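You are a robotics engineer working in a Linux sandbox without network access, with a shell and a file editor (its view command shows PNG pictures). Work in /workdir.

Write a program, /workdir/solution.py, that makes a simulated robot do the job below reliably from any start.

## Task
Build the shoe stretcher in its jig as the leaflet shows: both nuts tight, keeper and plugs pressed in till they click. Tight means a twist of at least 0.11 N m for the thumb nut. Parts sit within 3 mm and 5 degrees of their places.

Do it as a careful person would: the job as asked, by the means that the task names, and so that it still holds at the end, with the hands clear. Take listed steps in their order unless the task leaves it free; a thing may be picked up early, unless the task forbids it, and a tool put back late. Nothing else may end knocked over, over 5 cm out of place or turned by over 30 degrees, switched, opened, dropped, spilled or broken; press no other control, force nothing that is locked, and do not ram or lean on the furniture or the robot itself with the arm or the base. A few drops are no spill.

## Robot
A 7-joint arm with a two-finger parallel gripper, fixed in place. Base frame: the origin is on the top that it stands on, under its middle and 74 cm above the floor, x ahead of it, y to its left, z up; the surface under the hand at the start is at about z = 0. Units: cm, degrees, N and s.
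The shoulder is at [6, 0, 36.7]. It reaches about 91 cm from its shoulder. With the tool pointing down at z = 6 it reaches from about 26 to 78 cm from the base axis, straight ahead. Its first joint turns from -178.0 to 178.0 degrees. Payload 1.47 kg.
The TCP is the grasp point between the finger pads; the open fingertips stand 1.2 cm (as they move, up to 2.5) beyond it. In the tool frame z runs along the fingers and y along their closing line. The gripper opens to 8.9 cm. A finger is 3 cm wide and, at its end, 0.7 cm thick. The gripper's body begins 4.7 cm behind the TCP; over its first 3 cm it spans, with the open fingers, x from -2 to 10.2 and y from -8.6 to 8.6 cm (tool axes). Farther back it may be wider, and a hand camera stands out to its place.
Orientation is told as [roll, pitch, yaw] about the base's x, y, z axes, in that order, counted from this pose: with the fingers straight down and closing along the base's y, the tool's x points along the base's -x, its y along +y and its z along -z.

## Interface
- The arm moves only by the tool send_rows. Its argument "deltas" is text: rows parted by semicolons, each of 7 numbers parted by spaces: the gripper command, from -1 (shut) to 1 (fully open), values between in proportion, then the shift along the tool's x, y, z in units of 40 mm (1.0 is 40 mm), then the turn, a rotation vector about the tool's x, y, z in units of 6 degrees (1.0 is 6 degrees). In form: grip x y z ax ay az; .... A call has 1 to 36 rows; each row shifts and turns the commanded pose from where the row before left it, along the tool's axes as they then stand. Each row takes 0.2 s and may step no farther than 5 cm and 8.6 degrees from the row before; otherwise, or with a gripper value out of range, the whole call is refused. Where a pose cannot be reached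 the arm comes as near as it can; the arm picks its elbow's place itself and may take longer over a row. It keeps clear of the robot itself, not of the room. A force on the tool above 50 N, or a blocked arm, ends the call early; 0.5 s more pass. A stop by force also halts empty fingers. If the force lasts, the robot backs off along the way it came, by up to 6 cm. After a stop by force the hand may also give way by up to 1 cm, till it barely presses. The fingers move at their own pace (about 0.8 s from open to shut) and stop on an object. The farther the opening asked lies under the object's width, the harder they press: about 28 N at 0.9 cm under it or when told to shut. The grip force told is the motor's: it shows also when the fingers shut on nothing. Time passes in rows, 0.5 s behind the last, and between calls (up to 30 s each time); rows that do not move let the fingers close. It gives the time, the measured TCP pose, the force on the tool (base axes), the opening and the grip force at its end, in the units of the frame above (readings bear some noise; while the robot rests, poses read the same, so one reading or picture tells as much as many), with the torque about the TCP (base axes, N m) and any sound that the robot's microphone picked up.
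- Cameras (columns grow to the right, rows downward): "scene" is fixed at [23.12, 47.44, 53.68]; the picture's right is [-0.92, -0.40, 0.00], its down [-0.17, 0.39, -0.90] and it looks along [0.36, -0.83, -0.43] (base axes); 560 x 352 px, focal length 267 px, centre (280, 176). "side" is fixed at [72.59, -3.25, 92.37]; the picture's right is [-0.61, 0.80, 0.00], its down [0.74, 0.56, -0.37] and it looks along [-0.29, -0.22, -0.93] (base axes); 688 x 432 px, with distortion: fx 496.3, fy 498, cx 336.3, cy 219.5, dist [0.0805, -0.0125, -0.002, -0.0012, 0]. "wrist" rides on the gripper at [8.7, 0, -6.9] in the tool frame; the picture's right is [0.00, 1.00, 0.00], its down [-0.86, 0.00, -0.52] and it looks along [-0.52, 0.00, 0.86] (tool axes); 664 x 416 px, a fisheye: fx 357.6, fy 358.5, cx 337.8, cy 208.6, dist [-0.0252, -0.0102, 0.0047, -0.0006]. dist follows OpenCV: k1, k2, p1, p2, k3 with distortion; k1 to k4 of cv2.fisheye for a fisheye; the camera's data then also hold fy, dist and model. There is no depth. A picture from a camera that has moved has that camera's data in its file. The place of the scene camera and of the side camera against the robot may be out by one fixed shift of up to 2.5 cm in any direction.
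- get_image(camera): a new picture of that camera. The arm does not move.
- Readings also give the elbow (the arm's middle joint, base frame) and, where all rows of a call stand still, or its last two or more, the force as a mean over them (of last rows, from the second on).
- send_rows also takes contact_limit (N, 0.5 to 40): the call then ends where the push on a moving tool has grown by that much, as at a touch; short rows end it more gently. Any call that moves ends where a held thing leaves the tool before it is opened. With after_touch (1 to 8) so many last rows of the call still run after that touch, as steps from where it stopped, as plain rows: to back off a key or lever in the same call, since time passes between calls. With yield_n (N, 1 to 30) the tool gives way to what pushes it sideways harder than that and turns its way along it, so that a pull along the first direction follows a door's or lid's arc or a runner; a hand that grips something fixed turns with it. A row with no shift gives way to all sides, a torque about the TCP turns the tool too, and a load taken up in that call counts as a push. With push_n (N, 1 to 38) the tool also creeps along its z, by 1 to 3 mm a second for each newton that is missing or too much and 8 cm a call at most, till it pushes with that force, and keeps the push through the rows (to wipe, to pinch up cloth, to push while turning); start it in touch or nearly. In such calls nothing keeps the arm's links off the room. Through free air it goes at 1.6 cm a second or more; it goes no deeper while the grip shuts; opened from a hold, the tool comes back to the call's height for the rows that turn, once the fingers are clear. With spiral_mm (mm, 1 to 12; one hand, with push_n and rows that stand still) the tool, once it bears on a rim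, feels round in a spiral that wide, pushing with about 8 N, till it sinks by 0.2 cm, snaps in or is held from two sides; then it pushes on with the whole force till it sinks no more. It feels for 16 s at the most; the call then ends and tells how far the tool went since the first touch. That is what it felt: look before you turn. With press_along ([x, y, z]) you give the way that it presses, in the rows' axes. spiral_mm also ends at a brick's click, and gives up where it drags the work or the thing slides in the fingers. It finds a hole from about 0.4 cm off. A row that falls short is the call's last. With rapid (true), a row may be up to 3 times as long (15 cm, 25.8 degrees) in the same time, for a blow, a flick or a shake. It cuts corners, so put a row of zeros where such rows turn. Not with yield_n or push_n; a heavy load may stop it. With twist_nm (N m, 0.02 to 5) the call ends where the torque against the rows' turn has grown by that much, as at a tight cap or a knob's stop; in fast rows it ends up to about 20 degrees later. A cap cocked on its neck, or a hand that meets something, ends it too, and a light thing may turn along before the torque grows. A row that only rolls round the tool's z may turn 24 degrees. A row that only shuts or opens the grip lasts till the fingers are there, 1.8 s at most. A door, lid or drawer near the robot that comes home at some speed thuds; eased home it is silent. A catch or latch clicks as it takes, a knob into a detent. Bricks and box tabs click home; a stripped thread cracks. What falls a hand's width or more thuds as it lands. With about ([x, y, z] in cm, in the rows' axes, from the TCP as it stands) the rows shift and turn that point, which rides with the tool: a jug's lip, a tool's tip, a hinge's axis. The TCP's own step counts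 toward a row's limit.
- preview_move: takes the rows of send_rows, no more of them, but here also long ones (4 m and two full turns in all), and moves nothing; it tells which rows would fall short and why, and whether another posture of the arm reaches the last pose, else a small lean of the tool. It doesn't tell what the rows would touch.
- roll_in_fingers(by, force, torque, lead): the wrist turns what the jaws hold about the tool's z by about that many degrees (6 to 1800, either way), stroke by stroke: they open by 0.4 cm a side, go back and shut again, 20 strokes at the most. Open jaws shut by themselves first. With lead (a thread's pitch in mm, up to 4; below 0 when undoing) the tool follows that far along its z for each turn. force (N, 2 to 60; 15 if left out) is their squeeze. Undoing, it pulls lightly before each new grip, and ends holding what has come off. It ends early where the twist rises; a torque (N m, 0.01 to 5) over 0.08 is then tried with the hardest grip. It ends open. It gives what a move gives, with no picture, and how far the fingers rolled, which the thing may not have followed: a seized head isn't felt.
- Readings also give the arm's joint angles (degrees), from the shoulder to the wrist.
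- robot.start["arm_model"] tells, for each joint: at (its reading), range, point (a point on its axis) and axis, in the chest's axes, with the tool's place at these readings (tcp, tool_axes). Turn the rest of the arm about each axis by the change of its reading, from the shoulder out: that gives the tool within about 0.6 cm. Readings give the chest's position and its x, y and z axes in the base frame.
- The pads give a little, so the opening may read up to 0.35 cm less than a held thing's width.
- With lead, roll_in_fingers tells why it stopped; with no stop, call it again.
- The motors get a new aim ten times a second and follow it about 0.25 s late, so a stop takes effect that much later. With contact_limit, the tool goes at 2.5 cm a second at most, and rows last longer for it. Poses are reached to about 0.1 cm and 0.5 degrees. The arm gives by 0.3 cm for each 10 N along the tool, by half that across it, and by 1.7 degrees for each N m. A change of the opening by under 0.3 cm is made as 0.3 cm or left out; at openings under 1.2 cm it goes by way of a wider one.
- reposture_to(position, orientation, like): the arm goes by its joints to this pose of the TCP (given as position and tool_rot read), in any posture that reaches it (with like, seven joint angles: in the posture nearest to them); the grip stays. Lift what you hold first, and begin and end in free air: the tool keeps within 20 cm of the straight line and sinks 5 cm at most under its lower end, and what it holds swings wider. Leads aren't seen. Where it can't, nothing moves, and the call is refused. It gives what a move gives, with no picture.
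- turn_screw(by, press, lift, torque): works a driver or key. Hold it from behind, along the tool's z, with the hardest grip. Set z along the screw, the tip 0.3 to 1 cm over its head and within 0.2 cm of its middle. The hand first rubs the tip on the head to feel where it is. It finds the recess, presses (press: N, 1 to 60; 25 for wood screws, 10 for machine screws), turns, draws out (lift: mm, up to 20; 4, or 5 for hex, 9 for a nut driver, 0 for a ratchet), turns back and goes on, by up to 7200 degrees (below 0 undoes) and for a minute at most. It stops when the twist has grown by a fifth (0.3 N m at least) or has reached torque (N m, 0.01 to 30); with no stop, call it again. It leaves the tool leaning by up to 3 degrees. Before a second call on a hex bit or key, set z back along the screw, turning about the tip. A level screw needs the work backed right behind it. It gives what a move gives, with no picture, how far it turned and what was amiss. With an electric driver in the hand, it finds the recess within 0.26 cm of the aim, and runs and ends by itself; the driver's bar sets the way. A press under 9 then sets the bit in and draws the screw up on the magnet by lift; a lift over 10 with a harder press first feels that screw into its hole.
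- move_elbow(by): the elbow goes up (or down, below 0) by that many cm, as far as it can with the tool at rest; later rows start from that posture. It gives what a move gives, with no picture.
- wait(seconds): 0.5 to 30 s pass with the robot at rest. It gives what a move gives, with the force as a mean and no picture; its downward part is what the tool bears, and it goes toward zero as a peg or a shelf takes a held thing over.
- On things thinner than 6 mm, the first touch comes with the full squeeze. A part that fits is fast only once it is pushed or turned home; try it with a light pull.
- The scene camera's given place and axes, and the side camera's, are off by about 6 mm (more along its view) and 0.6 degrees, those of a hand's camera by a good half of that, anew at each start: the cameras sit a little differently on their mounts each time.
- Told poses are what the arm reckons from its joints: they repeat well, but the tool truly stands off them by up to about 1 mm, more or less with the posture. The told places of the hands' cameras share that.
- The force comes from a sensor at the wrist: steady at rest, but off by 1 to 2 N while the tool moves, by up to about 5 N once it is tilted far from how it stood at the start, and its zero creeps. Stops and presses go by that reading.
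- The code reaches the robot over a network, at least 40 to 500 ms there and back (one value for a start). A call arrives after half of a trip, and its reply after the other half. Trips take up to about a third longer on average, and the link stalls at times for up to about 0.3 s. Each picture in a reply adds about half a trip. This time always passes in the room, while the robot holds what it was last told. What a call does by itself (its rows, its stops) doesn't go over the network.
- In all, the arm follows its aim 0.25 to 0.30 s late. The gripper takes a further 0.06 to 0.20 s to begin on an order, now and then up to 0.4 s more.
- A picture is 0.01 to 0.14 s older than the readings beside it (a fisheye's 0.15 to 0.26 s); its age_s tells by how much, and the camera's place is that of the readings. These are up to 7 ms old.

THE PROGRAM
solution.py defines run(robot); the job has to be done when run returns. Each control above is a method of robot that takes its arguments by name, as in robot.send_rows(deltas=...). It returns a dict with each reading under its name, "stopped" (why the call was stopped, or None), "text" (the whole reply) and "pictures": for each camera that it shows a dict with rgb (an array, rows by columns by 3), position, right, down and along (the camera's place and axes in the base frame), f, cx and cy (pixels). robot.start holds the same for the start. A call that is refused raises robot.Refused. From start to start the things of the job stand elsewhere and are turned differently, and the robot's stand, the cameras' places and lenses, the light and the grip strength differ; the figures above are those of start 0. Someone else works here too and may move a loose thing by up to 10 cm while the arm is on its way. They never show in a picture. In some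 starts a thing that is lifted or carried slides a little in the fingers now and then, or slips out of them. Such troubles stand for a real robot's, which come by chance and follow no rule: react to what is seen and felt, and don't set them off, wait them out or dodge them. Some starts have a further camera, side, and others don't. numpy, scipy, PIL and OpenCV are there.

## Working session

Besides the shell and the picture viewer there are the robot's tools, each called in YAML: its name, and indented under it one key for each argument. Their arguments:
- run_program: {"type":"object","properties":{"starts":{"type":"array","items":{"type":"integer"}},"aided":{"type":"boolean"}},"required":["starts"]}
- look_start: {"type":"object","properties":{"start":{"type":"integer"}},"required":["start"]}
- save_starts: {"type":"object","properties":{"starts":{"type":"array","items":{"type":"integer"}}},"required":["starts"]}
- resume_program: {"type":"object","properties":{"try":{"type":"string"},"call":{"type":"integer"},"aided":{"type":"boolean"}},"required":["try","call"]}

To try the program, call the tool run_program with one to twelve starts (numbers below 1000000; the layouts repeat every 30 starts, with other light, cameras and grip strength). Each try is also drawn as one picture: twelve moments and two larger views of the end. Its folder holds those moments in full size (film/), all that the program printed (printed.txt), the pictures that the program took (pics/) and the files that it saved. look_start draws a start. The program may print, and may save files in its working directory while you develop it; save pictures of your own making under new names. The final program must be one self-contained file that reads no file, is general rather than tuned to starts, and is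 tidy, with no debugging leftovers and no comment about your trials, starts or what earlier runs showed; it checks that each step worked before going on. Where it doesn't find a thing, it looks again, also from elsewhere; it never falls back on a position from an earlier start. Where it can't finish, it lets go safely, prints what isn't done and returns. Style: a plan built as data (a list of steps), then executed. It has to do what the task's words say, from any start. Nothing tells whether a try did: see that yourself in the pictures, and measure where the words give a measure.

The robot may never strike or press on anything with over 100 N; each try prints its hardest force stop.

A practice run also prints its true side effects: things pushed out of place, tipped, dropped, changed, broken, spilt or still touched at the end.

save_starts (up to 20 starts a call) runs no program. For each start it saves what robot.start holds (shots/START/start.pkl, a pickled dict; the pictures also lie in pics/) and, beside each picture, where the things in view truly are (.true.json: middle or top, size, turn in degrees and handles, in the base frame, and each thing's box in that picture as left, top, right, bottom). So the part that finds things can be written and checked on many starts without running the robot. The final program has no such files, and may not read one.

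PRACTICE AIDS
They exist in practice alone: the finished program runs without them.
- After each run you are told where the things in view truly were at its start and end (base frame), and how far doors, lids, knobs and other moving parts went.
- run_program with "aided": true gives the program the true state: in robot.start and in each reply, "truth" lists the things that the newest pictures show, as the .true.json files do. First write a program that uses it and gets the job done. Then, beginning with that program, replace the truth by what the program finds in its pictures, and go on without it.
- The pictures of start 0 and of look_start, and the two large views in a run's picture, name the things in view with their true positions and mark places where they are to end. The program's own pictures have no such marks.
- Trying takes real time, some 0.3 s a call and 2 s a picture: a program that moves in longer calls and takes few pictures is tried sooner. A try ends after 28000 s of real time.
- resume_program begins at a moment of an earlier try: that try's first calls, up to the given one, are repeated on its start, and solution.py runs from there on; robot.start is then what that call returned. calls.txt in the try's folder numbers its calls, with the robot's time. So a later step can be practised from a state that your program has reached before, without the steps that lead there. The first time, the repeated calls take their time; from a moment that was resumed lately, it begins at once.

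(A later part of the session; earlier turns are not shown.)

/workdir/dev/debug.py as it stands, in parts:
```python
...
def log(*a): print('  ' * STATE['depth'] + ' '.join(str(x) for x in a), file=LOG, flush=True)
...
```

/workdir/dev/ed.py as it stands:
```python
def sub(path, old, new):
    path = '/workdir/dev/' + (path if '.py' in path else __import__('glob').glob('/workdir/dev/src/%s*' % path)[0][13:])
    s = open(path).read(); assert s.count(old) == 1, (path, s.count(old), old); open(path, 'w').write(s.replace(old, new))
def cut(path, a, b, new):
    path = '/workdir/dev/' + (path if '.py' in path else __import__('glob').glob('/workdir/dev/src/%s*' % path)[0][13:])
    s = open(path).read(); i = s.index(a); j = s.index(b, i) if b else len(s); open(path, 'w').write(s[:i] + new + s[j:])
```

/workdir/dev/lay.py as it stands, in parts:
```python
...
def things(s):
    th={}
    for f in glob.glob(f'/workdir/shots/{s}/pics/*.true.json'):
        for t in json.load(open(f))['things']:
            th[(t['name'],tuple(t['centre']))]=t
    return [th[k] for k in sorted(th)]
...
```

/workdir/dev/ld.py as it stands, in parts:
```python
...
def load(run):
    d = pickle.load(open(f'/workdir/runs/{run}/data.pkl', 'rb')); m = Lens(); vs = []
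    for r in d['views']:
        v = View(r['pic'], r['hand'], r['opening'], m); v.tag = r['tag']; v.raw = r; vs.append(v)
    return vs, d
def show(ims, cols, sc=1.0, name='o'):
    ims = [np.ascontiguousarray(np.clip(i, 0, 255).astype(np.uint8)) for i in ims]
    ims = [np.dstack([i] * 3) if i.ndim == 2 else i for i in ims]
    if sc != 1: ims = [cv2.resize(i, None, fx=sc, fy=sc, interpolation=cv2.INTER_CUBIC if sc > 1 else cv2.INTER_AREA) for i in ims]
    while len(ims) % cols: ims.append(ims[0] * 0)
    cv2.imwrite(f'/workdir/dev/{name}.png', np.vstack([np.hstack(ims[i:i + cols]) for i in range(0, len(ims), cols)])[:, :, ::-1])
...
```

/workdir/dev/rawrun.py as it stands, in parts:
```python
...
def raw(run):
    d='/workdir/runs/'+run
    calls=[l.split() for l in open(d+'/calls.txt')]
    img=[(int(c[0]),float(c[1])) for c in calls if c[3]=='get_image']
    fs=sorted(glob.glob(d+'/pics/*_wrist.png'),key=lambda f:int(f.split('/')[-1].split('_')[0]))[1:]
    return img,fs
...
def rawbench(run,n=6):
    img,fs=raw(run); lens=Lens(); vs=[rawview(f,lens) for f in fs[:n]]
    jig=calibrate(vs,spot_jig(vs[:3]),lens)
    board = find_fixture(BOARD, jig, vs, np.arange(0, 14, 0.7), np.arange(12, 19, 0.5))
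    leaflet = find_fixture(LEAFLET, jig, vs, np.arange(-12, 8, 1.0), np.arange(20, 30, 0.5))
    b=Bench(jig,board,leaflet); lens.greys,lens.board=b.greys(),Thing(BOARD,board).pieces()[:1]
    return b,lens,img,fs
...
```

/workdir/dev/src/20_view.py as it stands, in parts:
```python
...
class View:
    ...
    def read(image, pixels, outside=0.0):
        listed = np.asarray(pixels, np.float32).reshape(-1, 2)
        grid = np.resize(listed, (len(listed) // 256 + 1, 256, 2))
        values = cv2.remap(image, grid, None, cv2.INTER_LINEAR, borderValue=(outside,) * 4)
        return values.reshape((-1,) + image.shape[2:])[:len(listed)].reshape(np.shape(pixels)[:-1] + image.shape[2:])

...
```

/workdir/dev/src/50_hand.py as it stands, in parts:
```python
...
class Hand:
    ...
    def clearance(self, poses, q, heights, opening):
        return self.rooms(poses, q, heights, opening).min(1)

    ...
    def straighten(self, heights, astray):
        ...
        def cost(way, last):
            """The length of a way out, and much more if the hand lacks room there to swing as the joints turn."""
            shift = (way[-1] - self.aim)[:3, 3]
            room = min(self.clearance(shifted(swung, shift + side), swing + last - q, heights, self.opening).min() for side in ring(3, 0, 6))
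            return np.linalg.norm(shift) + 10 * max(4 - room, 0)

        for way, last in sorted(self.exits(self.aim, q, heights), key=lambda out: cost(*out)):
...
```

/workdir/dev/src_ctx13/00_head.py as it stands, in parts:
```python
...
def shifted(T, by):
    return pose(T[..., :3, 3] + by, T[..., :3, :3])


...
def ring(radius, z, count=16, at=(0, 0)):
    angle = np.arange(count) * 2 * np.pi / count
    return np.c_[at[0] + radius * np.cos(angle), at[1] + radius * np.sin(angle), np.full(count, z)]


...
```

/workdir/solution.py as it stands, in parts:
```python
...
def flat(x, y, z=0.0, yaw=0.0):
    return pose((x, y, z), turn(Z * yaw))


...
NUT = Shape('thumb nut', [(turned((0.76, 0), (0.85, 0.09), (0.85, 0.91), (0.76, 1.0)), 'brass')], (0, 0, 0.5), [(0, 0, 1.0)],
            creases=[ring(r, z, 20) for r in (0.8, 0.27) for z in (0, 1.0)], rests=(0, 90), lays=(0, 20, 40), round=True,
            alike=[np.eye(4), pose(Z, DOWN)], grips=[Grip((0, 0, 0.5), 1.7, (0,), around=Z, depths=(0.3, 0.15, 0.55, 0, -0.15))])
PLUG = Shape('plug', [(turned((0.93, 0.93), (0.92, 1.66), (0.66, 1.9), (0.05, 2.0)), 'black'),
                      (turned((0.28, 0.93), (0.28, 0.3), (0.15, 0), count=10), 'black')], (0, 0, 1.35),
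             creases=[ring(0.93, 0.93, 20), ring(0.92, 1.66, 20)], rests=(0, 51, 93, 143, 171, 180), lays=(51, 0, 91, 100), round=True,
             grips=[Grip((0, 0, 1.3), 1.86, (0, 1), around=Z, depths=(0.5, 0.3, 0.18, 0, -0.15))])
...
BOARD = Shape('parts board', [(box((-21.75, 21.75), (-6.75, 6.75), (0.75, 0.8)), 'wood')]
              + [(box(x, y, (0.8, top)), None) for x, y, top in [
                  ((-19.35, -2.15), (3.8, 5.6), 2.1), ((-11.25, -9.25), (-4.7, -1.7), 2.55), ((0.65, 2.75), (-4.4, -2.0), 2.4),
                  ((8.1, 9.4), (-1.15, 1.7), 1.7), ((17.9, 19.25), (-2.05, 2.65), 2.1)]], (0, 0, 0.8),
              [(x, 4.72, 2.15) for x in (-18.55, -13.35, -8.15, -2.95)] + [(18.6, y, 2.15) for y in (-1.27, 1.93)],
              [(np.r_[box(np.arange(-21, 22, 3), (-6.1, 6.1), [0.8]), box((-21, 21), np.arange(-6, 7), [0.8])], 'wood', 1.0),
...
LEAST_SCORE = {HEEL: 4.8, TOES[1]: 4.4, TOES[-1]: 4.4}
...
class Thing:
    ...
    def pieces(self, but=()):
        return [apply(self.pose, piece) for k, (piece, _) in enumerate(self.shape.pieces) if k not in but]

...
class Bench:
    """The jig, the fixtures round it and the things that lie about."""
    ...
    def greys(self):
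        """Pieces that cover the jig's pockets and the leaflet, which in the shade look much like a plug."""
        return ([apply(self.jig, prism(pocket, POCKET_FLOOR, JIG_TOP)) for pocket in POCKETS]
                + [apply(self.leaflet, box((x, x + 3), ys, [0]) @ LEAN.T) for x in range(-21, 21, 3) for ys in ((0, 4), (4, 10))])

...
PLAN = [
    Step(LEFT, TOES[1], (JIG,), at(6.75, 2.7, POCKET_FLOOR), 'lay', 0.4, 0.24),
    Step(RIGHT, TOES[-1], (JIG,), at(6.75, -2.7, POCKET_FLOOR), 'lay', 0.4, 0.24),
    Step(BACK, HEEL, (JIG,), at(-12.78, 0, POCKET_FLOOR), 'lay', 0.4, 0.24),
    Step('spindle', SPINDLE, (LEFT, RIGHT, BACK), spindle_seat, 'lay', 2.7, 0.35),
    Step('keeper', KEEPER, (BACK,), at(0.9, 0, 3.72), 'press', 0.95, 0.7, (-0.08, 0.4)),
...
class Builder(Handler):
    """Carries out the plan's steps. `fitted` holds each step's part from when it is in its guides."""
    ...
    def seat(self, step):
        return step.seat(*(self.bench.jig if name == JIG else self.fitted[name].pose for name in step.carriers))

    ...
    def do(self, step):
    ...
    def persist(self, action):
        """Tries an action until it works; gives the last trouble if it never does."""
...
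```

```bash
cd /workdir/dev; python - <<'E'
from ed import *
sub('50', '''            room = min(self.clearance(shifted(swung, shift + side), swing + last - q, heights, self.opening).min() for side in ring(3, 0, 6))
            return np.linalg.norm(shift) + 10 * max(4 - room, 0)
''', '''            rooms = [self.clearance(shifted(swung, shift + side), swing + last - q, heights, self.opening) for side in ring(3, 0, 6)]
            return np.linalg.norm(shift) + 10 * max(4 - np.min(rooms), 0)
''')
E
tail -n +81 debug.py; cat mk; ls *.py | tr '\n' ' '
```

```text
_tap = Builder.tap_in
def tap_in(self, step, put, *a): self.put = put; return _tap(self, step, put, *a)
Builder.tap_in = tap_in
traced(Scout, 'inspect', True); traced(Scout, 'survey'); traced(globals(), 'choose_grasp')
_fit_jig = fit_jig
def fit_jig(views, jig, *a):
    r = _fit_jig(views, jig, *a); log('jig moved', r[:2, 3] - jig[:2, 3], np.degrees(wrap(yaw_of(r) - yaw_of(jig))).round(2)); return r
_init = Builder.__init__
def init(self, robot): _init(self, robot); STATE['b'] = self
Builder.__init__ = init
for n in ('notice_big', 'notice_small'):
    def wrapn(f, n=n):
        def g(self, *a, **k):
            before = list(self.things); f(self, *a, **k)
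            for t in before:
                if t not in self.things: log(n, '-', brief(t))
            for t in self.things:
                if t not in before: log(n, '+', brief(t), truth_of(t) if len(a[0]) < 3 else '')
        return g
    setattr(Bench, n, wrapn(getattr(Bench, n)))
_run = globals().get('main', run)
def run(robot):
    try: _run(Spy(robot))
    except Exception: traceback.print_exc(file=LOG); print('CRASH', traceback.format_exc().splitlines()[-1])
    b = STATE['b']; DATA.update(mount=b.hand.lens.mount, gains=b.hand.lens.gains, arm={k: robot.start[k] for k in ('arm_model', 'chest position')})
    if b.bench: DATA.update(jig=b.bench.jig, board=b.bench.board, leaflet=b.bench.leaflet)
    pickle.dump(DATA, open('data.pkl', 'wb')); log('end calls %d views %d clock %.0f cpu %.0f' % (STATE['calls'], len(DATA['views']), b.hand.reply['clock'], time.process_time() - STATE['t0']))
#!/bin/bash
cd /workdir/dev; cat src/*.py $1 debug.py > ../solution.py; python -m py_compile ../solution.py && python -m pyflakes ../solution.py 2>/dev/null | grep -v 'imported but\|redefinition' | head
base.py c1.py c2.py c3.py chaos.py collect.py collect2.py collect3.py crops.py debug.py e.py ed.py fallen.py final_v1.py fits.py hv.py jigfit.py lay.py ld.py leaf.py m2.py m3.py m4.py m5.py m6.py m7.py m_toe.py mm.py mont.py pics.py rawrun.py t1.py t2.py t_aside.py t_big.py t_blk.py t_c.py t_cand.py t_f.py t_fine.py t_g.py t_ghost.py t_hand.py t_hard.py t_ik.py t_inh.py t_insp.py t_l.py t_n.py t_plan.py t_pre.py t_prev.py t_prof.py t_prof2.py t_prof3.py t_px.py t_regrasp.py t_route.py t_s2.py t_s3.py t_s4.py t_slid.py t_slip.py t_small.py t_spot.py t_tap.py t_wall.py t_way.py t_x.py t_x2.py vt.py x_prev.py x_push.py 
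```

```bash
cd /workdir/dev; cat > t_x.py <<'E'
from rawrun import *
b,lens,img,fs=rawbench('035_start103')
L=lambda a:'np.array(%r)'%np.asarray(a).tolist()
open('m103.py','w').write(f'''
def main(robot):
    builder = Builder(robot); hand = builder.hand; hand.asked = hand.opening
    hand.lens.mount, hand.lens.gains = {L(lens.mount)}, np.float32({L(lens.gains)})
    b = builder.scout.bench = Bench({L(b.jig)}, {L(b.board)}, {L(b.leaflet)})
    hand.lens.greys, hand.lens.board = b.greys(), Thing(BOARD, b.board).pieces()[:1]
    for s in PLAN[:7]:
        t = builder.fitted[s.name] = Thing(s.shape, builder.seat(s), 1, True, True); b.things.append(t)
        hand.lens.fitted += t.pieces() if s.shape in LEAST_SCORE else []
    b.things += [Thing(NUT, flat(53, 57.2), .8)] + [Thing(PLUG, flat(*p), .8) for p in [(17.9, 32.4, 0), (45.2, 40.3, .8), (52.4, 11.9, 0), (46.4, 9.9, 0)]]
    print(builder.persist(lambda: builder.do(PLAN[7])))
    raise RuntimeError('probe only')
''')
E
OMP_NUM_THREADS=1 timeout 300 python t_x.py; ./mk m103.py; sed -i "s/    except Exception: traceback.print_exc(file=LOG); print('CRASH', traceback.format_exc().splitlines()\[-1\])/&/" ../solution.py
```

```text
(no output)
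```

resume_program:
  try: "035_start103"
  call: 324
  aided: true

```text
start 103: the program ran to its end; ended at 1181 s after 62 calls; force stops 0; side effects: none; picture: runs/039_start103/film.png
truly, at the start (base frame, cm): toe half middle [12.2, 33.2, 2.2], turned 81.0 degrees; toe half middle [1.3, 34.8, 2.2], turned 112.0 degrees; heel block middle [56.8, 5.6, 2.3], turned 116.0 degrees; spreader spindle middle [32.1, 35.7, 3.0], turned 0.0 degrees; toe link middle [48.8, 39.3, 1.9], turned 0.0 degrees; brass keeper middle [54.3, 27.5, 0.9], turned 45.0 degrees; thumb nut middle [53.0, 57.2, 0.5], turned -80.0 degrees; bunion plug middle [17.9, 32.4, 1.0], turned 175.0 degrees; bunion plug middle [45.2, 40.3, 1.8], turned -96.0 degrees; thumb nut middle [56.4, 52.5, 0.5], turned -46.0 degrees; bunion plug middle [42.3, 22.9, 2.2], turned -119.0 degrees; bunion plug middle [38.1, 28.3, 2.2], turned 126.0 degrees; leaflet middle [28.5, 59.1, 13.3], turned 1.0 degrees; parts board middle [40.1, 39.0, 1.3], turned 0.0 degrees
truly, at the end (base frame, cm): toe half middle [40.7, 21.7, 3.4], turned 0.0 degrees; toe half middle [40.7, 27.1, 3.4], turned 0.0 degrees; heel block middle [21.2, 24.5, 3.5], turned 0.0 degrees; spreader spindle middle [24.3, 24.5, 4.6], turned 0.0 degrees; toe link middle [46.2, 24.5, 4.2], turned 1.0 degrees; brass keeper middle [22.1, 24.5, 5.8], turned -180.0 degrees; thumb nut middle [46.3, 22.2, 4.9], turned -88.0 degrees; bunion plug middle [17.9, 32.4, 1.0], turned 175.0 degrees; bunion plug middle [45.2, 40.3, 1.8], turned -96.0 degrees; thumb nut middle [46.2, 26.6, 4.9], turned -65.0 degrees; bunion plug middle [52.4, 11.9, 1.0], turned -138.0 degrees; bunion plug middle [46.4, 9.9, 1.0], turned 105.0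 degrees; parts board middle [40.1, 39.0, 1.3], turned 0.0 degrees; sanding sleeve middle [72.8, 27.5, 2.5], turned 0.0 degrees; brass spacer middle [71.0, 36.5, 0.7], turned 0.0 degrees; knurled nut middle [78.0, 35.5, 0.7], turned 0.0 degrees
None
CRASH RuntimeError: probe only
```

```bash
cd /workdir; grep -n "reposture\|TROUBLE\|grasp\|> take\|> put\|nudge" runs/039_start103/log.txt | cut -c1-200; cd dev; python - <<'E'
import pickle
d=pickle.load(open('/workdir/runs/039_start103/data.pkl','rb'))
print([(i,t['centre'],t['yaw']) for i,v in enumerate(d['views']) for t in v['truth'] or [] if t['name']=='leaflet'])
E
cat src/*.py > ../solution.py; cp ../solution.py final_v2.py; python -m pyflakes ../solution.py; awk 'length>140' ../solution.py | wc -l; md5sum ../solution.py
```

```text
3:    #2 reposture_to  p[48.49, 49.15, 23.67] q[  29   39    2   96   82   66 -132] F[0.8, 1.4, -1.6] M[0.14, 0.12, 0.19] w2.69  
7:  < choose_grasp None
8:  < choose_grasp None
9:  > put_aside  <thumb nut [19.08 32.5   0.  ] y7.6 t0.0 s0.69>  [call 7, t 912]
10:    < choose_grasp <grasp c9.27 w1.7 open 3.1/3.1 lean 65/65 q[  34.   85.    0.   46.   77.   65. -126.]>
11:    < choose_grasp <grasp c0.07 w1.7 open 3.1/3.1 lean 0/0 q[ 19.  51.   0.  95.   0.  34. -41.]>
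12:    > take  <thumb nut [19.08 32.5   0.  ] y7.6 t0.0 s0.69>  [call 7, t 912]
13:      #9 reposture_to  p[46.64, 46.21, 13.47] q[ 51  33   0 115  33   7 138] F[0.0, 0.4, -1.1] M[0.01, -0.05, 0.0] w8.88  
18:      #19 reposture_to  p[48.35, 49.47, 34.69] q[  30   29    2   92   71   68 -116] F[0.6, 2.0, -1.6] M[0.05, 0.11, 0.19] w1.61  
23:    #29 reposture_to  p[62.65, 22.09, 10.75] q[ 28  58   0  64 -19  76 -39] F[1.0, -2.1, -0.1] M[0.3, 0.12, -0.1] w8.88  
26:  < choose_grasp <grasp c0.07 w1.7 open 3.1/3.1 lean 0/0 q[ 19.  51.   0.  95.   0.  34. -30.]>
27:  > take  <thumb nut [27.91 -4.96  0.  ] y4.5 t0.0 s0.96>  [call 31, t 977]
[(0, [28.5, 59.1, 13.3], 1.0), (1, [28.5, 59.1, 13.3], 1.0), (2, [28.5, 59.1, 13.3], 1.0)]
0
160c0aa767ca8cb7d1a7f0ddda244a20  ../solution.py
python3.13: No module named pyflakes
```

run_program:
  starts: [110,111,112,113,114,115,116,117,118,119]

```text
start 110: the program ran to its end; ended at 1816 s after 632 calls; force stops 0; side effects: none; picture: runs/040_start110/film.png
truly, at the start (base frame, cm): toe half middle [28.6, 56.8, 2.2], turned 18.0 degrees; toe half middle [31.3, 65.6, 2.2], turned -4.0 degrees; heel block middle [6.4, 26.4, 2.3], turned -178.0 degrees; spreader spindle middle [29.1, 17.3, 2.5], turned 109.0 degrees; toe link middle [39.5, 19.5, 1.9], turned -90.0 degrees; brass keeper middle [46.2, 12.5, 1.1], turned -128.0 degrees; thumb nut middle [42.4, 25.6, 1.3], turned -156.0 degrees; bunion plug middle [44.5, 64.9, 1.0], turned 80.0 degrees; bunion plug middle [37.7, 71.0, 1.0], turned 32.0 degrees; thumb nut middle [41.6, 42.1, 1.3], turned -38.0 degrees; bunion plug middle [21.2, 32.8, 2.3], turned 30.0 degrees; bunion plug middle [44.1, 57.8, 1.0], turned -82.0 degrees; parts board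 middle [39.2, 28.2, 1.3], turned -90.0 degrees
truly, at the end (base frame, cm): toe half middle [21.8, 29.3, 3.4], turned -90.0 degrees; toe half middle [27.1, 29.3, 3.4], turned -90.0 degrees; heel block middle [24.5, 48.9, 3.5], turned -89.0 degrees; spreader spindle middle [24.5, 45.8, 4.6], turned -90.0 degrees; toe link middle [24.4, 23.7, 4.2], turned -90.0 degrees; brass keeper middle [24.5, 48.0, 5.8], turned -89.0 degrees; thumb nut middle [22.3, 23.8, 4.9], turned -158.0 degrees; bunion plug middle [21.9, 27.1, 4.1], turned 30.0 degrees; bunion plug middle [26.6, 32.4, 5.5], turned 72.0 degrees; thumb nut middle [26.6, 23.8, 4.9], turned -136.0 degrees; bunion plug middle [27.0, 27.1, 4.2], turned 80.0 degrees; bunion plug middle [22.3, 32.4, 5.6], turned -69.0 degrees; parts board middle [39.2, 28.2, 1.3], turned -90.0 degrees; sanding sleeve middle [27.5, -2.8, 2.5], turned -90.0 degrees; brass spacer middle [36.5, -1.0, 0.7], turned -90.0 degrees; leaflet middle [59.2, 41.9, 13.3], turned -91.0 degrees
The shoe stretcher is built.

start 111: the program ran to its end; ended at 1550 s after 554 calls; force stops 0; side effects: none; picture: runs/040_start111/film.png
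truly, at the start (base frame, cm): toe half middle [14.8, 27.5, 2.2], turned 53.0 degrees; toe half middle [8.7, 31.1, 2.2], turned 42.0 degrees; heel block middle [42.8, -6.1, 2.3], turned 125.0 degrees; spreader spindle middle [33.8, 18.5, 3.0], turned -48.0 degrees; toe link middle [47.7, 8.5, 1.9], turned -48.0 degrees; brass keeper middle [36.2, -12.6, 0.9], turned 130.0 degrees; thumb nut middle [43.7, 3.9, 1.3], turned -4.0 degrees; bunion plug middle [31.2, 8.3, 2.2], turned 175.0 degrees; bunion plug middle [29.9, 32.3, 1.8], turned 114.0 degrees; thumb nut middle [30.0, -9.1, 0.5], turned 124.0 degrees; bunion plug middle [9.8, 39.6, 1.0], turned 14.0 degrees; bunion plug middle [29.9, 1.6, 2.2], turned 142.0 degrees; leaflet middle [53.5, 31.5, 13.3], turned -45.0 degrees; parts board middle [41.6, 14.8, 1.3], turned -48.0 degrees
truly, at the end (base frame, cm): toe half middle [30.0, 0.8, 3.4], turned -45.0 degrees; toe half middle [33.9, 4.6, 3.4], turned -45.0 degrees; heel block middle [18.1, 16.5, 3.5], turned -44.0 degrees; spreader spindle middle [20.3, 14.4, 4.6], turned -45.0 degrees; toe link middle [35.9, -1.2, 4.2], turned -44.0 degrees; brass keeper middle [18.8, 15.9, 5.8], turned 136.0 degrees; thumb nut middle [37.4, 0.3, 4.9], turned -19.0 degrees; bunion plug middle [31.3, 6.4, 5.5], turned -84.0 degrees; bunion plug middle [35.3, 3.0, 4.1], turned -63.0 degrees; thumb nut middle [34.3, -2.8, 4.9], turned -169.0 degrees; bunion plug middle [28.2, 3.3, 5.5], turned -38.0 degrees; bunion plug middle [31.6, -0.7, 4.1], turned -178.0 degrees; parts board middle [41.6, 14.8, 1.3], turned -48.0 degrees; sanding sleeve middle [56.8, -17.9, 2.5], turned -45.0 degrees; brass spacer middle [61.9, -10.3, 0.7], turned -45.0 degrees; leaflet middle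 [53.5, 31.5, 13.3], turned -45.0 degrees
The shoe stretcher is built.

start 112: the program ran to its end; ended at 1491 s after 546 calls; force stops 0; side effects: none; picture: runs/040_start112/film.png
truly, at the start (base frame, cm): toe half middle [71.2, 23.2, 2.2], turned -38.0 degrees; toe half middle [75.2, 39.9, 2.2], turned 17.0 degrees; heel block middle [26.8, -3.5, 2.3], turned -70.0 degrees; spreader spindle middle [39.7, 15.3, 2.8], turned 26.0 degrees; toe link middle [49.8, -6.4, 1.9], turned -134.0 degrees; brass keeper middle [38.6, -11.3, 1.7], turned -150.0 degrees; thumb nut middle [36.4, -17.4, 0.5], turned -12.0 degrees; bunion plug middle [63.2, 11.0, 1.8], turned -21.0 degrees; bunion plug middle [54.1, 3.4, 1.8], turned 82.0 degrees; thumb nut middle [42.1, -4.4, 1.3], turned 18.0 degrees; bunion plug middle [51.6, -19.4, 1.0], turned 125.0 degrees; bunion plug middle [69.8, 16.6, 1.8], turned -73.0 degrees; parts board middle [55.7, 0.1, 1.3], turned -134.0 degrees
truly, at the end (base frame, cm): toe half middle [43.1, 12.3, 3.4], turned -135.0 degrees; toe half middle [46.9, 8.5, 3.4], turned -135.0 degrees; heel block middle [58.9, 24.3, 3.5], turned -134.0 degrees; spreader spindle middle [56.7, 22.1, 4.6], turned -135.0 degrees; toe link middle [41.1, 6.6, 4.2], turned -135.0 degrees; brass keeper middle [58.3, 23.7, 5.8], turned 46.0 degrees; thumb nut middle [42.6, 5.0, 4.9], turned 28.0 degrees; bunion plug middle [45.6, 14.1, 5.5], turned -12.0 degrees; bunion plug middle [45.3, 7.1, 4.1], turned -125.0 degrees; thumb nut middle [39.5, 8.1, 4.9], turned 33.0 degrees; bunion plug middle [41.6, 10.7, 4.1], turned 165.0 degrees; bunion plug middle [48.7, 11.1, 5.6], turned -76.0 degrees; parts board middle [55.7, 0.1,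 1.3], turned -134.0 degrees; sanding sleeve middle [24.5, -14.4, 2.5], turned -135.0 degrees; brass spacer middle [32.2, -19.5, 0.7], turned -135.0 degrees; knurled nut middle [26.5, -23.7, 0.7], turned -135.0 degrees
The shoe stretcher is built.

start 113: the program ran to its end; ended at 1635 s after 616 calls; force stops 0; side effects: none; picture: runs/040_start113/film.png
truly, at the start (base frame, cm): toe half middle [12.4, 35.3, 2.2], turned 76.0 degrees; toe half middle [0.9, 27.1, 2.2], turned 105.0 degrees; heel block middle [54.2, 12.8, 2.3], turned 7.0 degrees; spreader spindle middle [42.1, 16.4, 2.1], turned 113.0 degrees; toe link middle [49.0, 40.0, 1.9], turned 0.0 degrees; brass keeper middle [43.2, 44.5, 1.7], turned -132.0 degrees; thumb nut middle [60.4, 50.0, 0.5], turned -24.0 degrees; bunion plug middle [47.0, 31.8, 1.0], turned -98.0 degrees; bunion plug middle [9.2, 47.5, 1.0], turned 123.0 degrees; thumb nut middle [67.6, 44.6, 0.5], turned -34.0 degrees; bunion plug middle [28.1, 42.3, 1.8], turned 130.0 degrees; bunion plug middle [3.9, 44.0, 1.0], turned 56.0 degrees; parts board middle [40.3, 39.7, 1.3], turned 0.0 degrees; leaflet middle [33.0, 59.4, 13.3], turned 0.0 degrees
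truly, at the end (base frame, cm): toe half middle [40.7, 21.8, 3.4], turned 0.0 degrees; toe half middle [40.7, 27.2, 3.4], turned 0.0 degrees; heel block middle [21.1, 24.5, 3.5], turned 1.0 degrees; spreader spindle middle [24.2, 24.5, 4.6], turned 0.0 degrees; toe link middle [46.2, 24.6, 4.2], turned 0.0 degrees; brass keeper middle [22.0, 24.5, 5.8], turned 1.0 degrees; thumb nut middle [46.2, 22.3, 4.9], turned -26.0 degrees; bunion plug middle [42.8, 21.9, 4.1], turned -28.0 degrees; bunion plug middle [37.6, 22.3, 5.5], turned 69.0 degrees; thumb nut middle [46.2, 26.7, 4.9], turned -46.0 degrees; bunion plug middle [42.8, 27.1, 4.1], turned -137.0 degrees; bunion plug middle [37.6, 26.7, 5.5], turned 8.0 degrees; parts board middle [40.3, 39.8, 1.3], turned 0.0 degrees; sanding sleeve middle [72.8, 27.5, 2.5], turned 0.0 degrees; brass spacer middle [71.0, 36.5, 0.7], turned 0.0 degrees; leaflet middle [33.0, 59.4, 13.3], turned 0.0 degrees
The shoe stretcher is built.

start 114: the program ran to its end; ended at 1794 s after 703 calls; force stops 0; side effects: none; picture: runs/040_start114/film.png
truly, at the start (base frame, cm): toe half middle [7.9, 33.3, 2.2], turned 92.0 degrees; toe half middle [-4.0, 27.2, 2.2], turned 102.0 degrees; heel block middle [54.1, 15.4, 2.3], turned -81.0 degrees; spreader spindle middle [40.2, 16.0, 2.1], turned 110.0 degrees; toe link middle [44.0, 40.0, 1.9], turned 0.0 degrees; brass keeper middle [60.3, 43.8, 0.9], turned 127.0 degrees; thumb nut middle [57.4, 21.2, 0.5], turned 24.0 degrees; bunion plug middle [10.2, 46.2, 1.0], turned -64.0 degrees; bunion plug middle [21.9, 44.5, 2.1], turned 0.0 degrees; thumb nut middle [20.2, 38.4, 1.3], turned -101.0 degrees; bunion plug middle [41.5, 45.8, 1.8],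 turned 135.0 degrees; bunion plug middle [34.8, 31.6, 0.9], turned 152.0 degrees; sanding sleeve middle [67.8, 27.5, 2.5], turned 0.0 degrees; rubber drum middle [76.5, 25.5, 2.5], turned 0.0 degrees; brass spacer middle [66.0, 36.5, 0.7], turned 0.0 degrees
truly, at the end (base frame, cm): toe half middle [35.7, 21.8, 3.4], turned 0.0 degrees; toe half middle [35.7, 27.2, 3.4], turned 0.0 degrees; heel block middle [16.2, 24.5, 3.5], turned 0.0 degrees; spreader spindle middle [19.2, 24.6, 4.6], turned 0.0 degrees; toe link middle [41.2, 24.4, 4.2], turned 0.0 degrees; brass keeper middle [17.1, 24.5, 5.8], turned 179.0 degrees; thumb nut middle [41.2, 22.3, 4.9], turned 20.0 degrees; bunion plug middle [32.6, 22.3, 5.6], turned -153.0 degrees; bunion plug middle [37.9, 27.1, 4.1], turned -31.0 degrees; thumb nut middle [41.3, 26.7, 4.9], turned -146.0 degrees; bunion plug middle [32.7, 26.7, 5.5], turned 129.0 degrees; bunion plug middle [37.8, 21.9, 4.2], turned 97.0 degrees; parts board middle [35.2, 39.8, 1.3], turned 0.0 degrees; sanding sleeve middle [67.8, 27.5, 2.5], turned 0.0 degrees; brass spacer middle [66.0, 36.5, 0.7], turned 0.0 degrees; leaflet middle [33.6, 60.0, 13.3], turned 0.0 degrees
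The shoe stretcher is built.

start 115: the program ran to its end; ended at 1630 s after 625 calls; force stops 0; side effects: none; picture: runs/040_start115/film.png
truly, at the start (base frame, cm): toe half middle [12.4, 28.5, 2.2], turned 104.0 degrees; toe half middle [0.1, 28.5, 2.2], turned 103.0 degrees; heel block middle [61.8, 8.8, 2.3], turned -4.0 degrees; spreader spindle middle [42.4, 19.3, 3.2], turned -153.0 degrees; toe link middle [49.5, 37.7, 1.9], turned -2.0 degrees; brass keeper middle [59.3, 41.7, 1.7], turned -64.0 degrees; thumb nut middle [62.5, 24.7, 0.5], turned 95.0 degrees; bunion plug middle [8.5, 43.4, 1.0], turned -22.0 degrees; bunion plug middle [47.4, 31.7, 1.8], turned 135.0 degrees; thumb nut middle [59.2, 17.3, 0.5], turned -64.0 degrees; bunion plug middle [57.0, 36.4, 1.8], turned 9.0 degrees; bunion plug middle [65.7, 32.8, 1.0], turned -168.0 degrees; leaflet middle [31.6, 57.8, 13.3], turned 4.0 degrees; parts board middle [40.7, 37.7, 1.3], turned -2.0 degrees
truly, at the end (base frame, cm): toe half middle [40.7, 21.7, 3.4], turned 0.0 degrees; toe half middle [40.7, 27.1, 3.4], turned 0.0 degrees; heel block middle [21.1, 24.5, 3.5], turned 1.0 degrees; spreader spindle middle [24.2, 24.5, 4.6], turned 0.0 degrees; toe link middle [46.3, 24.4, 4.2], turned 0.0 degrees; brass keeper middle [22.0, 24.5, 5.8], turned 1.0 degrees; thumb nut middle [46.2, 22.2, 4.9], turned 85.0 degrees; bunion plug middle [37.7, 26.6, 5.6], turned -69.0 degrees; bunion plug middle [37.6, 22.3, 5.5], turned 134.0 degrees; thumb nut middle [46.3, 26.6, 4.9], turned -62.0 degrees; bunion plug middle [42.9, 27.0, 4.1], turned -2.0 degrees; bunion plug middle [42.8, 21.8, 4.1], turned 81.0 degrees; parts board middle [40.7, 37.7, 1.3],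 turned -2.0 degrees; sanding sleeve middle [72.8, 27.5, 2.5], turned 0.0 degrees; brass spacer middle [71.0, 36.5, 0.7], turned 0.0 degrees; leaflet middle [31.6, 57.8, 13.3], turned 4.0 degrees
The shoe stretcher is built.

start 116: the program ran to its end; ended at 1336 s after 514 calls; force stops 1, the hardest at 50 N; side effects: none; picture: runs/040_start116/film.png
truly, at the start (base frame, cm): toe half middle [66.6, 14.9, 2.2], turned -53.0 degrees; toe half middle [61.5, 31.7, 2.2], turned -37.0 degrees; heel block middle [22.0, -11.2, 2.3], turned 109.0 degrees; spreader spindle middle [33.4, 9.7, 2.1], turned -56.0 degrees; toe link middle [43.1, -13.4, 1.9], turned -135.0 degrees; brass keeper middle [35.7, -27.2, 0.9], turned -66.0 degrees; thumb nut middle [29.0, -24.5, 0.5], turned 169.0 degrees; bunion plug middle [76.6, 14.2, 1.0], turned 106.0 degrees; bunion plug middle [61.3, -8.0, 1.0], turned 106.0 degrees; thumb nut middle [48.2, 3.7, 0.5], turned 103.0 degrees; bunion plug middle [38.5, -9.2, 1.8], turned -115.0 degrees; bunion plug middle [30.1, -5.2, 1.0], turned 23.0 degrees
truly, at the end (base frame, cm): toe half middle [36.1, 5.2, 3.4], turned -135.0 degrees; toe half middle [39.9, 1.4, 3.4], turned -135.0 degrees; heel block middle [51.8, 17.2, 3.5], turned -134.0 degrees; spreader spindle middle [49.6, 15.0, 4.6], turned -135.0 degrees; toe link middle [34.0, -0.6, 4.2], turned -136.0 degrees; brass keeper middle [51.2, 16.6, 5.8], turned 46.0 degrees; thumb nut middle [35.6, -2.2, 4.9], turned -167.0 degrees; bunion plug middle [41.7, 3.9, 5.6], turned 87.0 degrees; bunion plug middle [34.7, 3.6, 4.2], turned -93.0 degrees; thumb nut middle [32.5, 0.9, 4.9], turned 88.0 degrees; bunion plug middle [38.6, 7.0, 5.5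], turned -89.0 degrees; bunion plug middle [38.3, -0.1, 4.2], turned 24.0 degrees; parts board middle [49.1, -7.1, 1.3], turned -135.0 degrees; sanding sleeve middle [17.5, -21.4, 2.5], turned -135.0 degrees; brass spacer middle [25.1, -26.5, 0.7], turned -135.0 degrees; leaflet middle [68.4, -16.2, 13.3], turned -134.0 degrees
The shoe stretcher is built.

start 117: the program ran to its end; ended at 1193 s after 431 calls; force stops 0; side effects: none; picture: runs/040_start117/film.png
truly, at the start (base frame, cm): toe half middle [68.4, 34.8, 2.2], turned -41.0 degrees; toe half middle [71.7, 45.6, 2.2], turned -62.0 degrees; heel block middle [29.9, -2.1, 2.3], turned 138.0 degrees; spreader spindle middle [59.5, 15.0, 3.0], turned -135.0 degrees; toe link middle [50.2, 0.7, 1.9], turned -135.0 degrees; brass keeper middle [25.0, 7.3, 0.9], turned -36.0 degrees; thumb nut middle [31.3, 16.5, 0.5], turned -50.0 degrees; bunion plug middle [78.6, 23.5, 0.8], turned -24.0 degrees; bunion plug middle [69.0, 13.2, 2.1], turned -135.0 degrees; thumb nut middle [62.2, 2.5, 0.9], turned 78.0 degrees; bunion plug middle [72.3, 21.5, 1.8], turned 50.0 degrees; bunion plug middle [55.4, 1.7, 1.8], turned -69.0 degrees; parts board middle [56.2, 7.1, 1.3], turned -135.0 degrees; leaflet middle [69.4, -8.5, 13.3], turned -135.0 degrees; brass spacer middle [32.2, -12.4, 0.7], turned -135.0 degrees; sanding sleeve middle [24.5, -7.3, 2.5], turned -135.0 degrees
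truly, at the end (base frame, cm): toe half middle [43.1, 19.4, 3.4], turned -135.0 degrees; toe half middle [46.9, 15.6, 3.4], turned -135.0 degrees; heel block middle [58.9, 31.4, 3.5], turned -134.0 degrees; spreader spindle middle [56.6, 29.1, 4.6], turned -135.0 degrees; toe link middle [41.1, 13.5, 4.2], turned -135.0 degrees; brass keeper middle [58.2, 30.7, 5.8], turned -134.0 degrees; thumb nut middle [39.5, 15.1, 4.9], turned -106.0 degrees; bunion plug middle [45.6, 21.2, 5.6], turned -36.0 degrees; bunion plug middle [45.3, 14.1, 4.2], turned -125.0 degrees; thumb nut middle [42.6, 12.0, 4.9], turned -58.0 degrees; bunion plug middle [41.6, 17.8, 4.1], turned 63.0 degrees; bunion plug middle [48.7, 18.1, 5.6], turned -44.0 degrees; parts board middle [56.2, 7.1, 1.3], turned -135.0 degrees; sanding sleeve middle [24.5, -7.3, 2.5], turned -135.0 degrees; brass spacer middle [32.2, -12.4, 0.7], turned -135.0 degrees; leaflet middle [69.4, -8.5, 13.3], turned -135.0 degrees
The shoe stretcher is built.

start 118: the program ran to its end; ended at 1937 s after 685 calls; force stops 0; side effects: none; picture: runs/040_start118/film.png
truly, at the start (base frame, cm): toe half middle [57.3, 28.0, 2.2], turned -35.0 degrees; toe half middle [77.1, 22.3, 2.2], turned -19.0 degrees; heel block middle [19.3, -3.3, 2.3], turned 59.0 degrees; spreader spindle middle [42.4, 7.0, 3.2], turned 150.0 degrees; toe link middle [43.1, -13.4, 1.9], turned -135.0 degrees; brass keeper middle [29.1, -17.3, 0.9], turned 173.0 degrees; thumb nut middle [37.4, -32.8, 0.5], turned 154.0 degrees; bunion plug middle [61.7, -6.4, 1.0], turned 74.0 degrees; bunion plug middle [25.8, -10.1, 1.0], turned -45.0 degrees; thumb nut middle [31.5, -21.8, 0.8], turned 140.0 degrees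; bunion plug middle [59.5, 6.0, 1.8], turned -37.0 degrees; bunion plug middle [68.2, 10.8, 1.0], turned 19.0 degrees; brass spacer middle [25.1, -26.5, 0.7], turned -135.0 degrees; parts board middle [49.1, -7.1, 1.3], turned -135.0 degrees; leaflet middle [65.6, -17.8, 13.3], turned -134.0 degrees; sanding sleeve middle [17.5, -21.4, 2.5], turned -135.0 degrees
truly, at the end (base frame, cm): toe half middle [36.1, 5.2, 3.4], turned -135.0 degrees; toe half middle [39.9, 1.5, 3.4], turned -135.0 degrees; heel block middle [51.8, 17.2, 3.5], turned -134.0 degrees; spreader spindle middle [49.6, 15.0, 4.6], turned -135.0 degrees; toe link middle [34.0, -0.7, 4.2], turned -134.0 degrees; brass keeper middle [51.2, 16.6, 5.8], turned -134.0 degrees; thumb nut middle [32.5, 0.9, 4.9], turned -168.0 degrees; bunion plug middle [34.6, 3.6, 4.2], turned 139.0 degrees; bunion plug middle [38.3, 0.0, 4.2], turned 33.0 degrees; thumb nut middle [35.6, -2.1, 4.9], turned -33.0 degrees; bunion plug middle [38.6, 7.0, 5.5], turned -28.0 degrees; bunion plug middle [41.7, 4.0, 5.6], turned -173.0 degrees; parts board middle [49.1, -7.1, 1.3], turned -135.0 degrees; sanding sleeve middle [17.5, -21.4, 2.5], turned -135.0 degrees; brass spacer middle [25.1, -26.5, 0.7], turned -135.0 degrees; leaflet middle [65.6, -17.8, 13.3], turned -134.0 degrees
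The shoe stretcher is built.

start 119: the program ran to its end; ended at 1525 s after 612 calls; force stops 0; side effects: none; picture: runs/040_start119/film.png
truly, at the start (base frame, cm): toe half middle [67.5, 32.8, 2.2], turned -43.0 degrees; toe half middle [82.4, 35.1, 2.2], turned -63.0 degrees; heel block middle [30.5, 7.4, 2.3], turned 29.0 degrees; spreader spindle middle [45.5, 17.9, 3.2], turned -57.0 degrees; toe link middle [50.2, 0.7, 1.9], turned -135.0 degrees; brass keeper middle [44.8, -4.0, 1.7], turned -136.0 degrees; thumb nut middle [45.5, 32.3, 0.5], turned -123.0 degrees; bunion plug middle [77.1, 21.8, 1.0], turned -28.0 degrees; bunion plug middle [57.6, 3.6, 1.8], turned -94.0 degrees; thumb nut middle [52.6, -17.2, 0.5], turned -30.0 degrees; bunion plug middle [38.7, -11.7, 1.0], turned -102.0 degrees; bunion plug middle [39.3, 6.8, 1.0], turned -126.0 degrees; parts board middle [56.2, 7.1, 1.3], turned -135.0 degrees; leaflet middle [74.1, -2.3, 13.3], turned -134.0 degrees; brass spacer middle [32.2, -12.4, 0.7], turned -135.0 degrees; sanding sleeve middle [24.5, -7.3, 2.5], turned -135.0 degrees
truly, at the end (base frame, cm): toe half middle [43.1, 19.3, 3.4], turned -135.0 degrees; toe half middle [46.9, 15.6, 3.4], turned -135.0 degrees; heel block middle [59.0, 31.4, 3.5], turned -134.0 degrees; spreader spindle middle [56.7, 29.1, 4.6], turned -135.0 degrees; toe link middle [41.1, 13.5, 4.2], turned -136.0 degrees; brass keeper middle [58.3, 30.7, 5.8], turned -134.0 degrees; thumb nut middle [39.6, 15.0, 4.9], turned -116.0 degrees; bunion plug middle [41.7, 17.7, 4.1], turned 77.0 degrees; bunion plug middle [45.6, 21.1, 5.5], turned -64.0 degrees; thumb nut middle [42.6, 12.0, 4.9], turned -1.0 degrees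; bunion plug middle [48.7, 18.1, 5.5], turned -61.0 degrees; bunion plug middle [45.3, 14.2, 4.1], turned -128.0 degrees; parts board middle [56.2, 7.1, 1.3], turned -135.0 degrees; sanding sleeve middle [24.5, -7.3, 2.5], turned -135.0 degrees; leaflet middle [74.1, -2.3, 13.3], turned -134.0 degrees; brass spacer middle [32.2, -12.4, 0.7], turned -135.0 degrees
The shoe stretcher is built.
```

```bash
cd /workdir; md5sum solution.py dev/final_v2.py runs/040_start119/solution.py; grep -n -i "open(\|pickle\|truth\|print(\|TODO\|debug\|trial\|start [0-9]" solution.py; head -30 solution.py; cd dev; cat > t_x.py <<'E'
from rawrun import *
ims=[]
for s in range(110,120):
    img,fs=raw('040_start%d'%s); z=[json.load(open(f[:-4]+'.json'))['position'][2] for f in fs]
    groups=[k for k in range(8,len(z)-1) if z[k]>27.5 and z[k+1]>27.5 and not z[k-1]>27.5]
    print(s,len(fs),[(k,img[k][0],img[k][0]-img[k-1][0],round(z[k-1])) for k in groups])
    im=np.ascontiguousarray(cv2.imread(fs[-1])[:,:,::-1]); cv2.putText(im,str(s),(5,28),0,1,(255,255,0),2); ims.append(im)
show(ims,4,.58)
E
OMP_NUM_THREADS=1 timeout 300 python t_x.py
```

```text
160c0aa767ca8cb7d1a7f0ddda244a20  solution.py
160c0aa767ca8cb7d1a7f0ddda244a20  dev/final_v2.py
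160c0aa767ca8cb7d1a7f0ddda244a20  runs/040_start119/solution.py
2516:        print('Stopped: %s. Not done: %s.' % (trouble, ', '.join(step.name for step in left)))
2518:        print('The shoe stretcher is built.')
"""Builds the shoe stretcher in its jig.

PLAN lists the steps. For each, the wrist camera finds the part by fitting its shape to pictures; the hand takes it,
feels it into its guides and lays, presses or screws it home; then the camera checks it. A step that fails is tried anew.
Units: cm, N and, inside the program, radians.
"""
import math
from contextlib import suppress
from dataclasses import dataclass, field, replace
from functools import cached_property

import cv2
import numpy as np
from scipy import ndimage
from scipy.optimize import least_squares
from scipy.spatial import ConvexHull
from scipy.spatial.transform import Rotation

X, Y, Z = np.eye(3)
DOWN = np.diag([-1.0, 1.0, -1.0])
rad = np.radians


class Trouble(Exception):
    """A step did not work as planned."""


class Missing(Trouble):
    """A part is nowhere to be seen."""

110 126 []
111 105 []
112 105 []
113 117 [(39, 174, 2, 22)]
114 130 []
115 130 [(112, 538, 2, 20)]
116 92 []
117 81 []
118 132 []
119 105 [(83, 482, 9, 14)]
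```

View /workdir/dev/o.png

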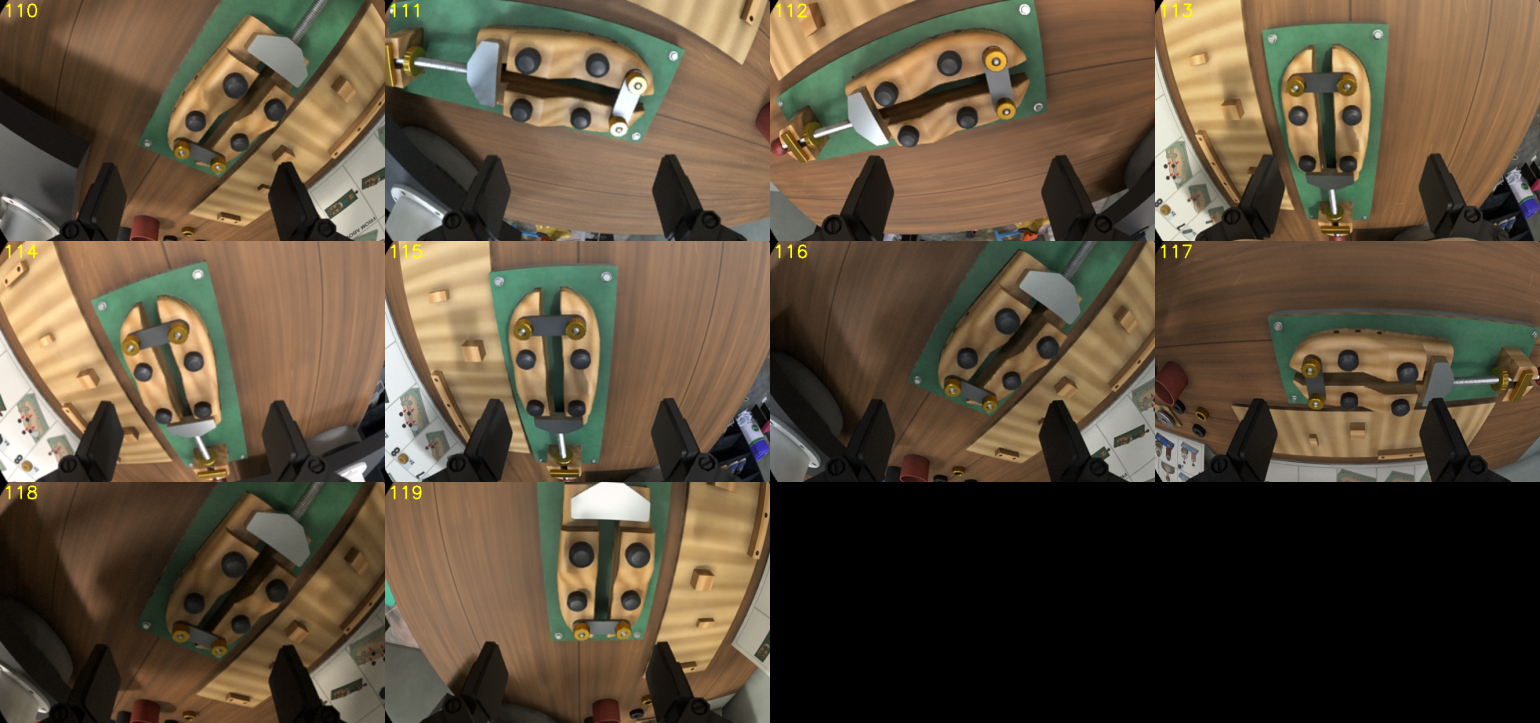

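```bash
cd /workdir/dev; cat > t_x.py <<'E'
from rawrun import *
def rec(fs):
    out=[]
    for f in fs:
        j=json.load(open(f[:-4]+'.json')); d=j['position'][2]/-j['along'][2]; sl=np.degrees(np.arccos(-j['along'][2]))
        out.append(min(abs(d-x) for x in (30,36,43))<0.45 and min(abs(sl-x) for x in (25,15,35,45))<1.2)
    return out
for s in range(110,120):
    img,fs=raw('040_start%d'%s); r=rec(fs)
    print(s,[(k,img[k][0],img[k][0]-img[k-1][0]) for k in range(6,len(r)-1) if r[k] and r[k+1] and not r[k-1]])
for s in (103,105,106):
    run='036_start%d'%s; img,fs=raw(run); r=rec(fs)
    print('logged',s,sum(r[k] and r[k+1] and not r[k-1] for k in range(6,len(r)-1)),open('/workdir/runs/%s/log.txt'%run).read().count('> recover'))
E
OMP_NUM_THREADS=1 timeout 300 python t_x.py
```

```text
110 [(68, 338, 3), (82, 396, 9), (105, 523, 9), (110, 545, 10)]
111 [(12, 50, 9)]
112 [(30, 151, 16), (59, 300, 9)]
113 [(46, 196, 6), (94, 469, 6)]
114 [(66, 315, 4), (110, 593, 8)]
115 [(35, 141, 8), (53, 233, 7), (80, 361, 5), (101, 470, 14), (120, 565, 9)]
116 []
117 []
118 [(53, 225, 9), (94, 477, 9), (116, 591, 10)]
119 [(51, 229, 9), (83, 482, 9)]
logged 103 1 1
logged 105 4 5
logged 106 0 1
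```

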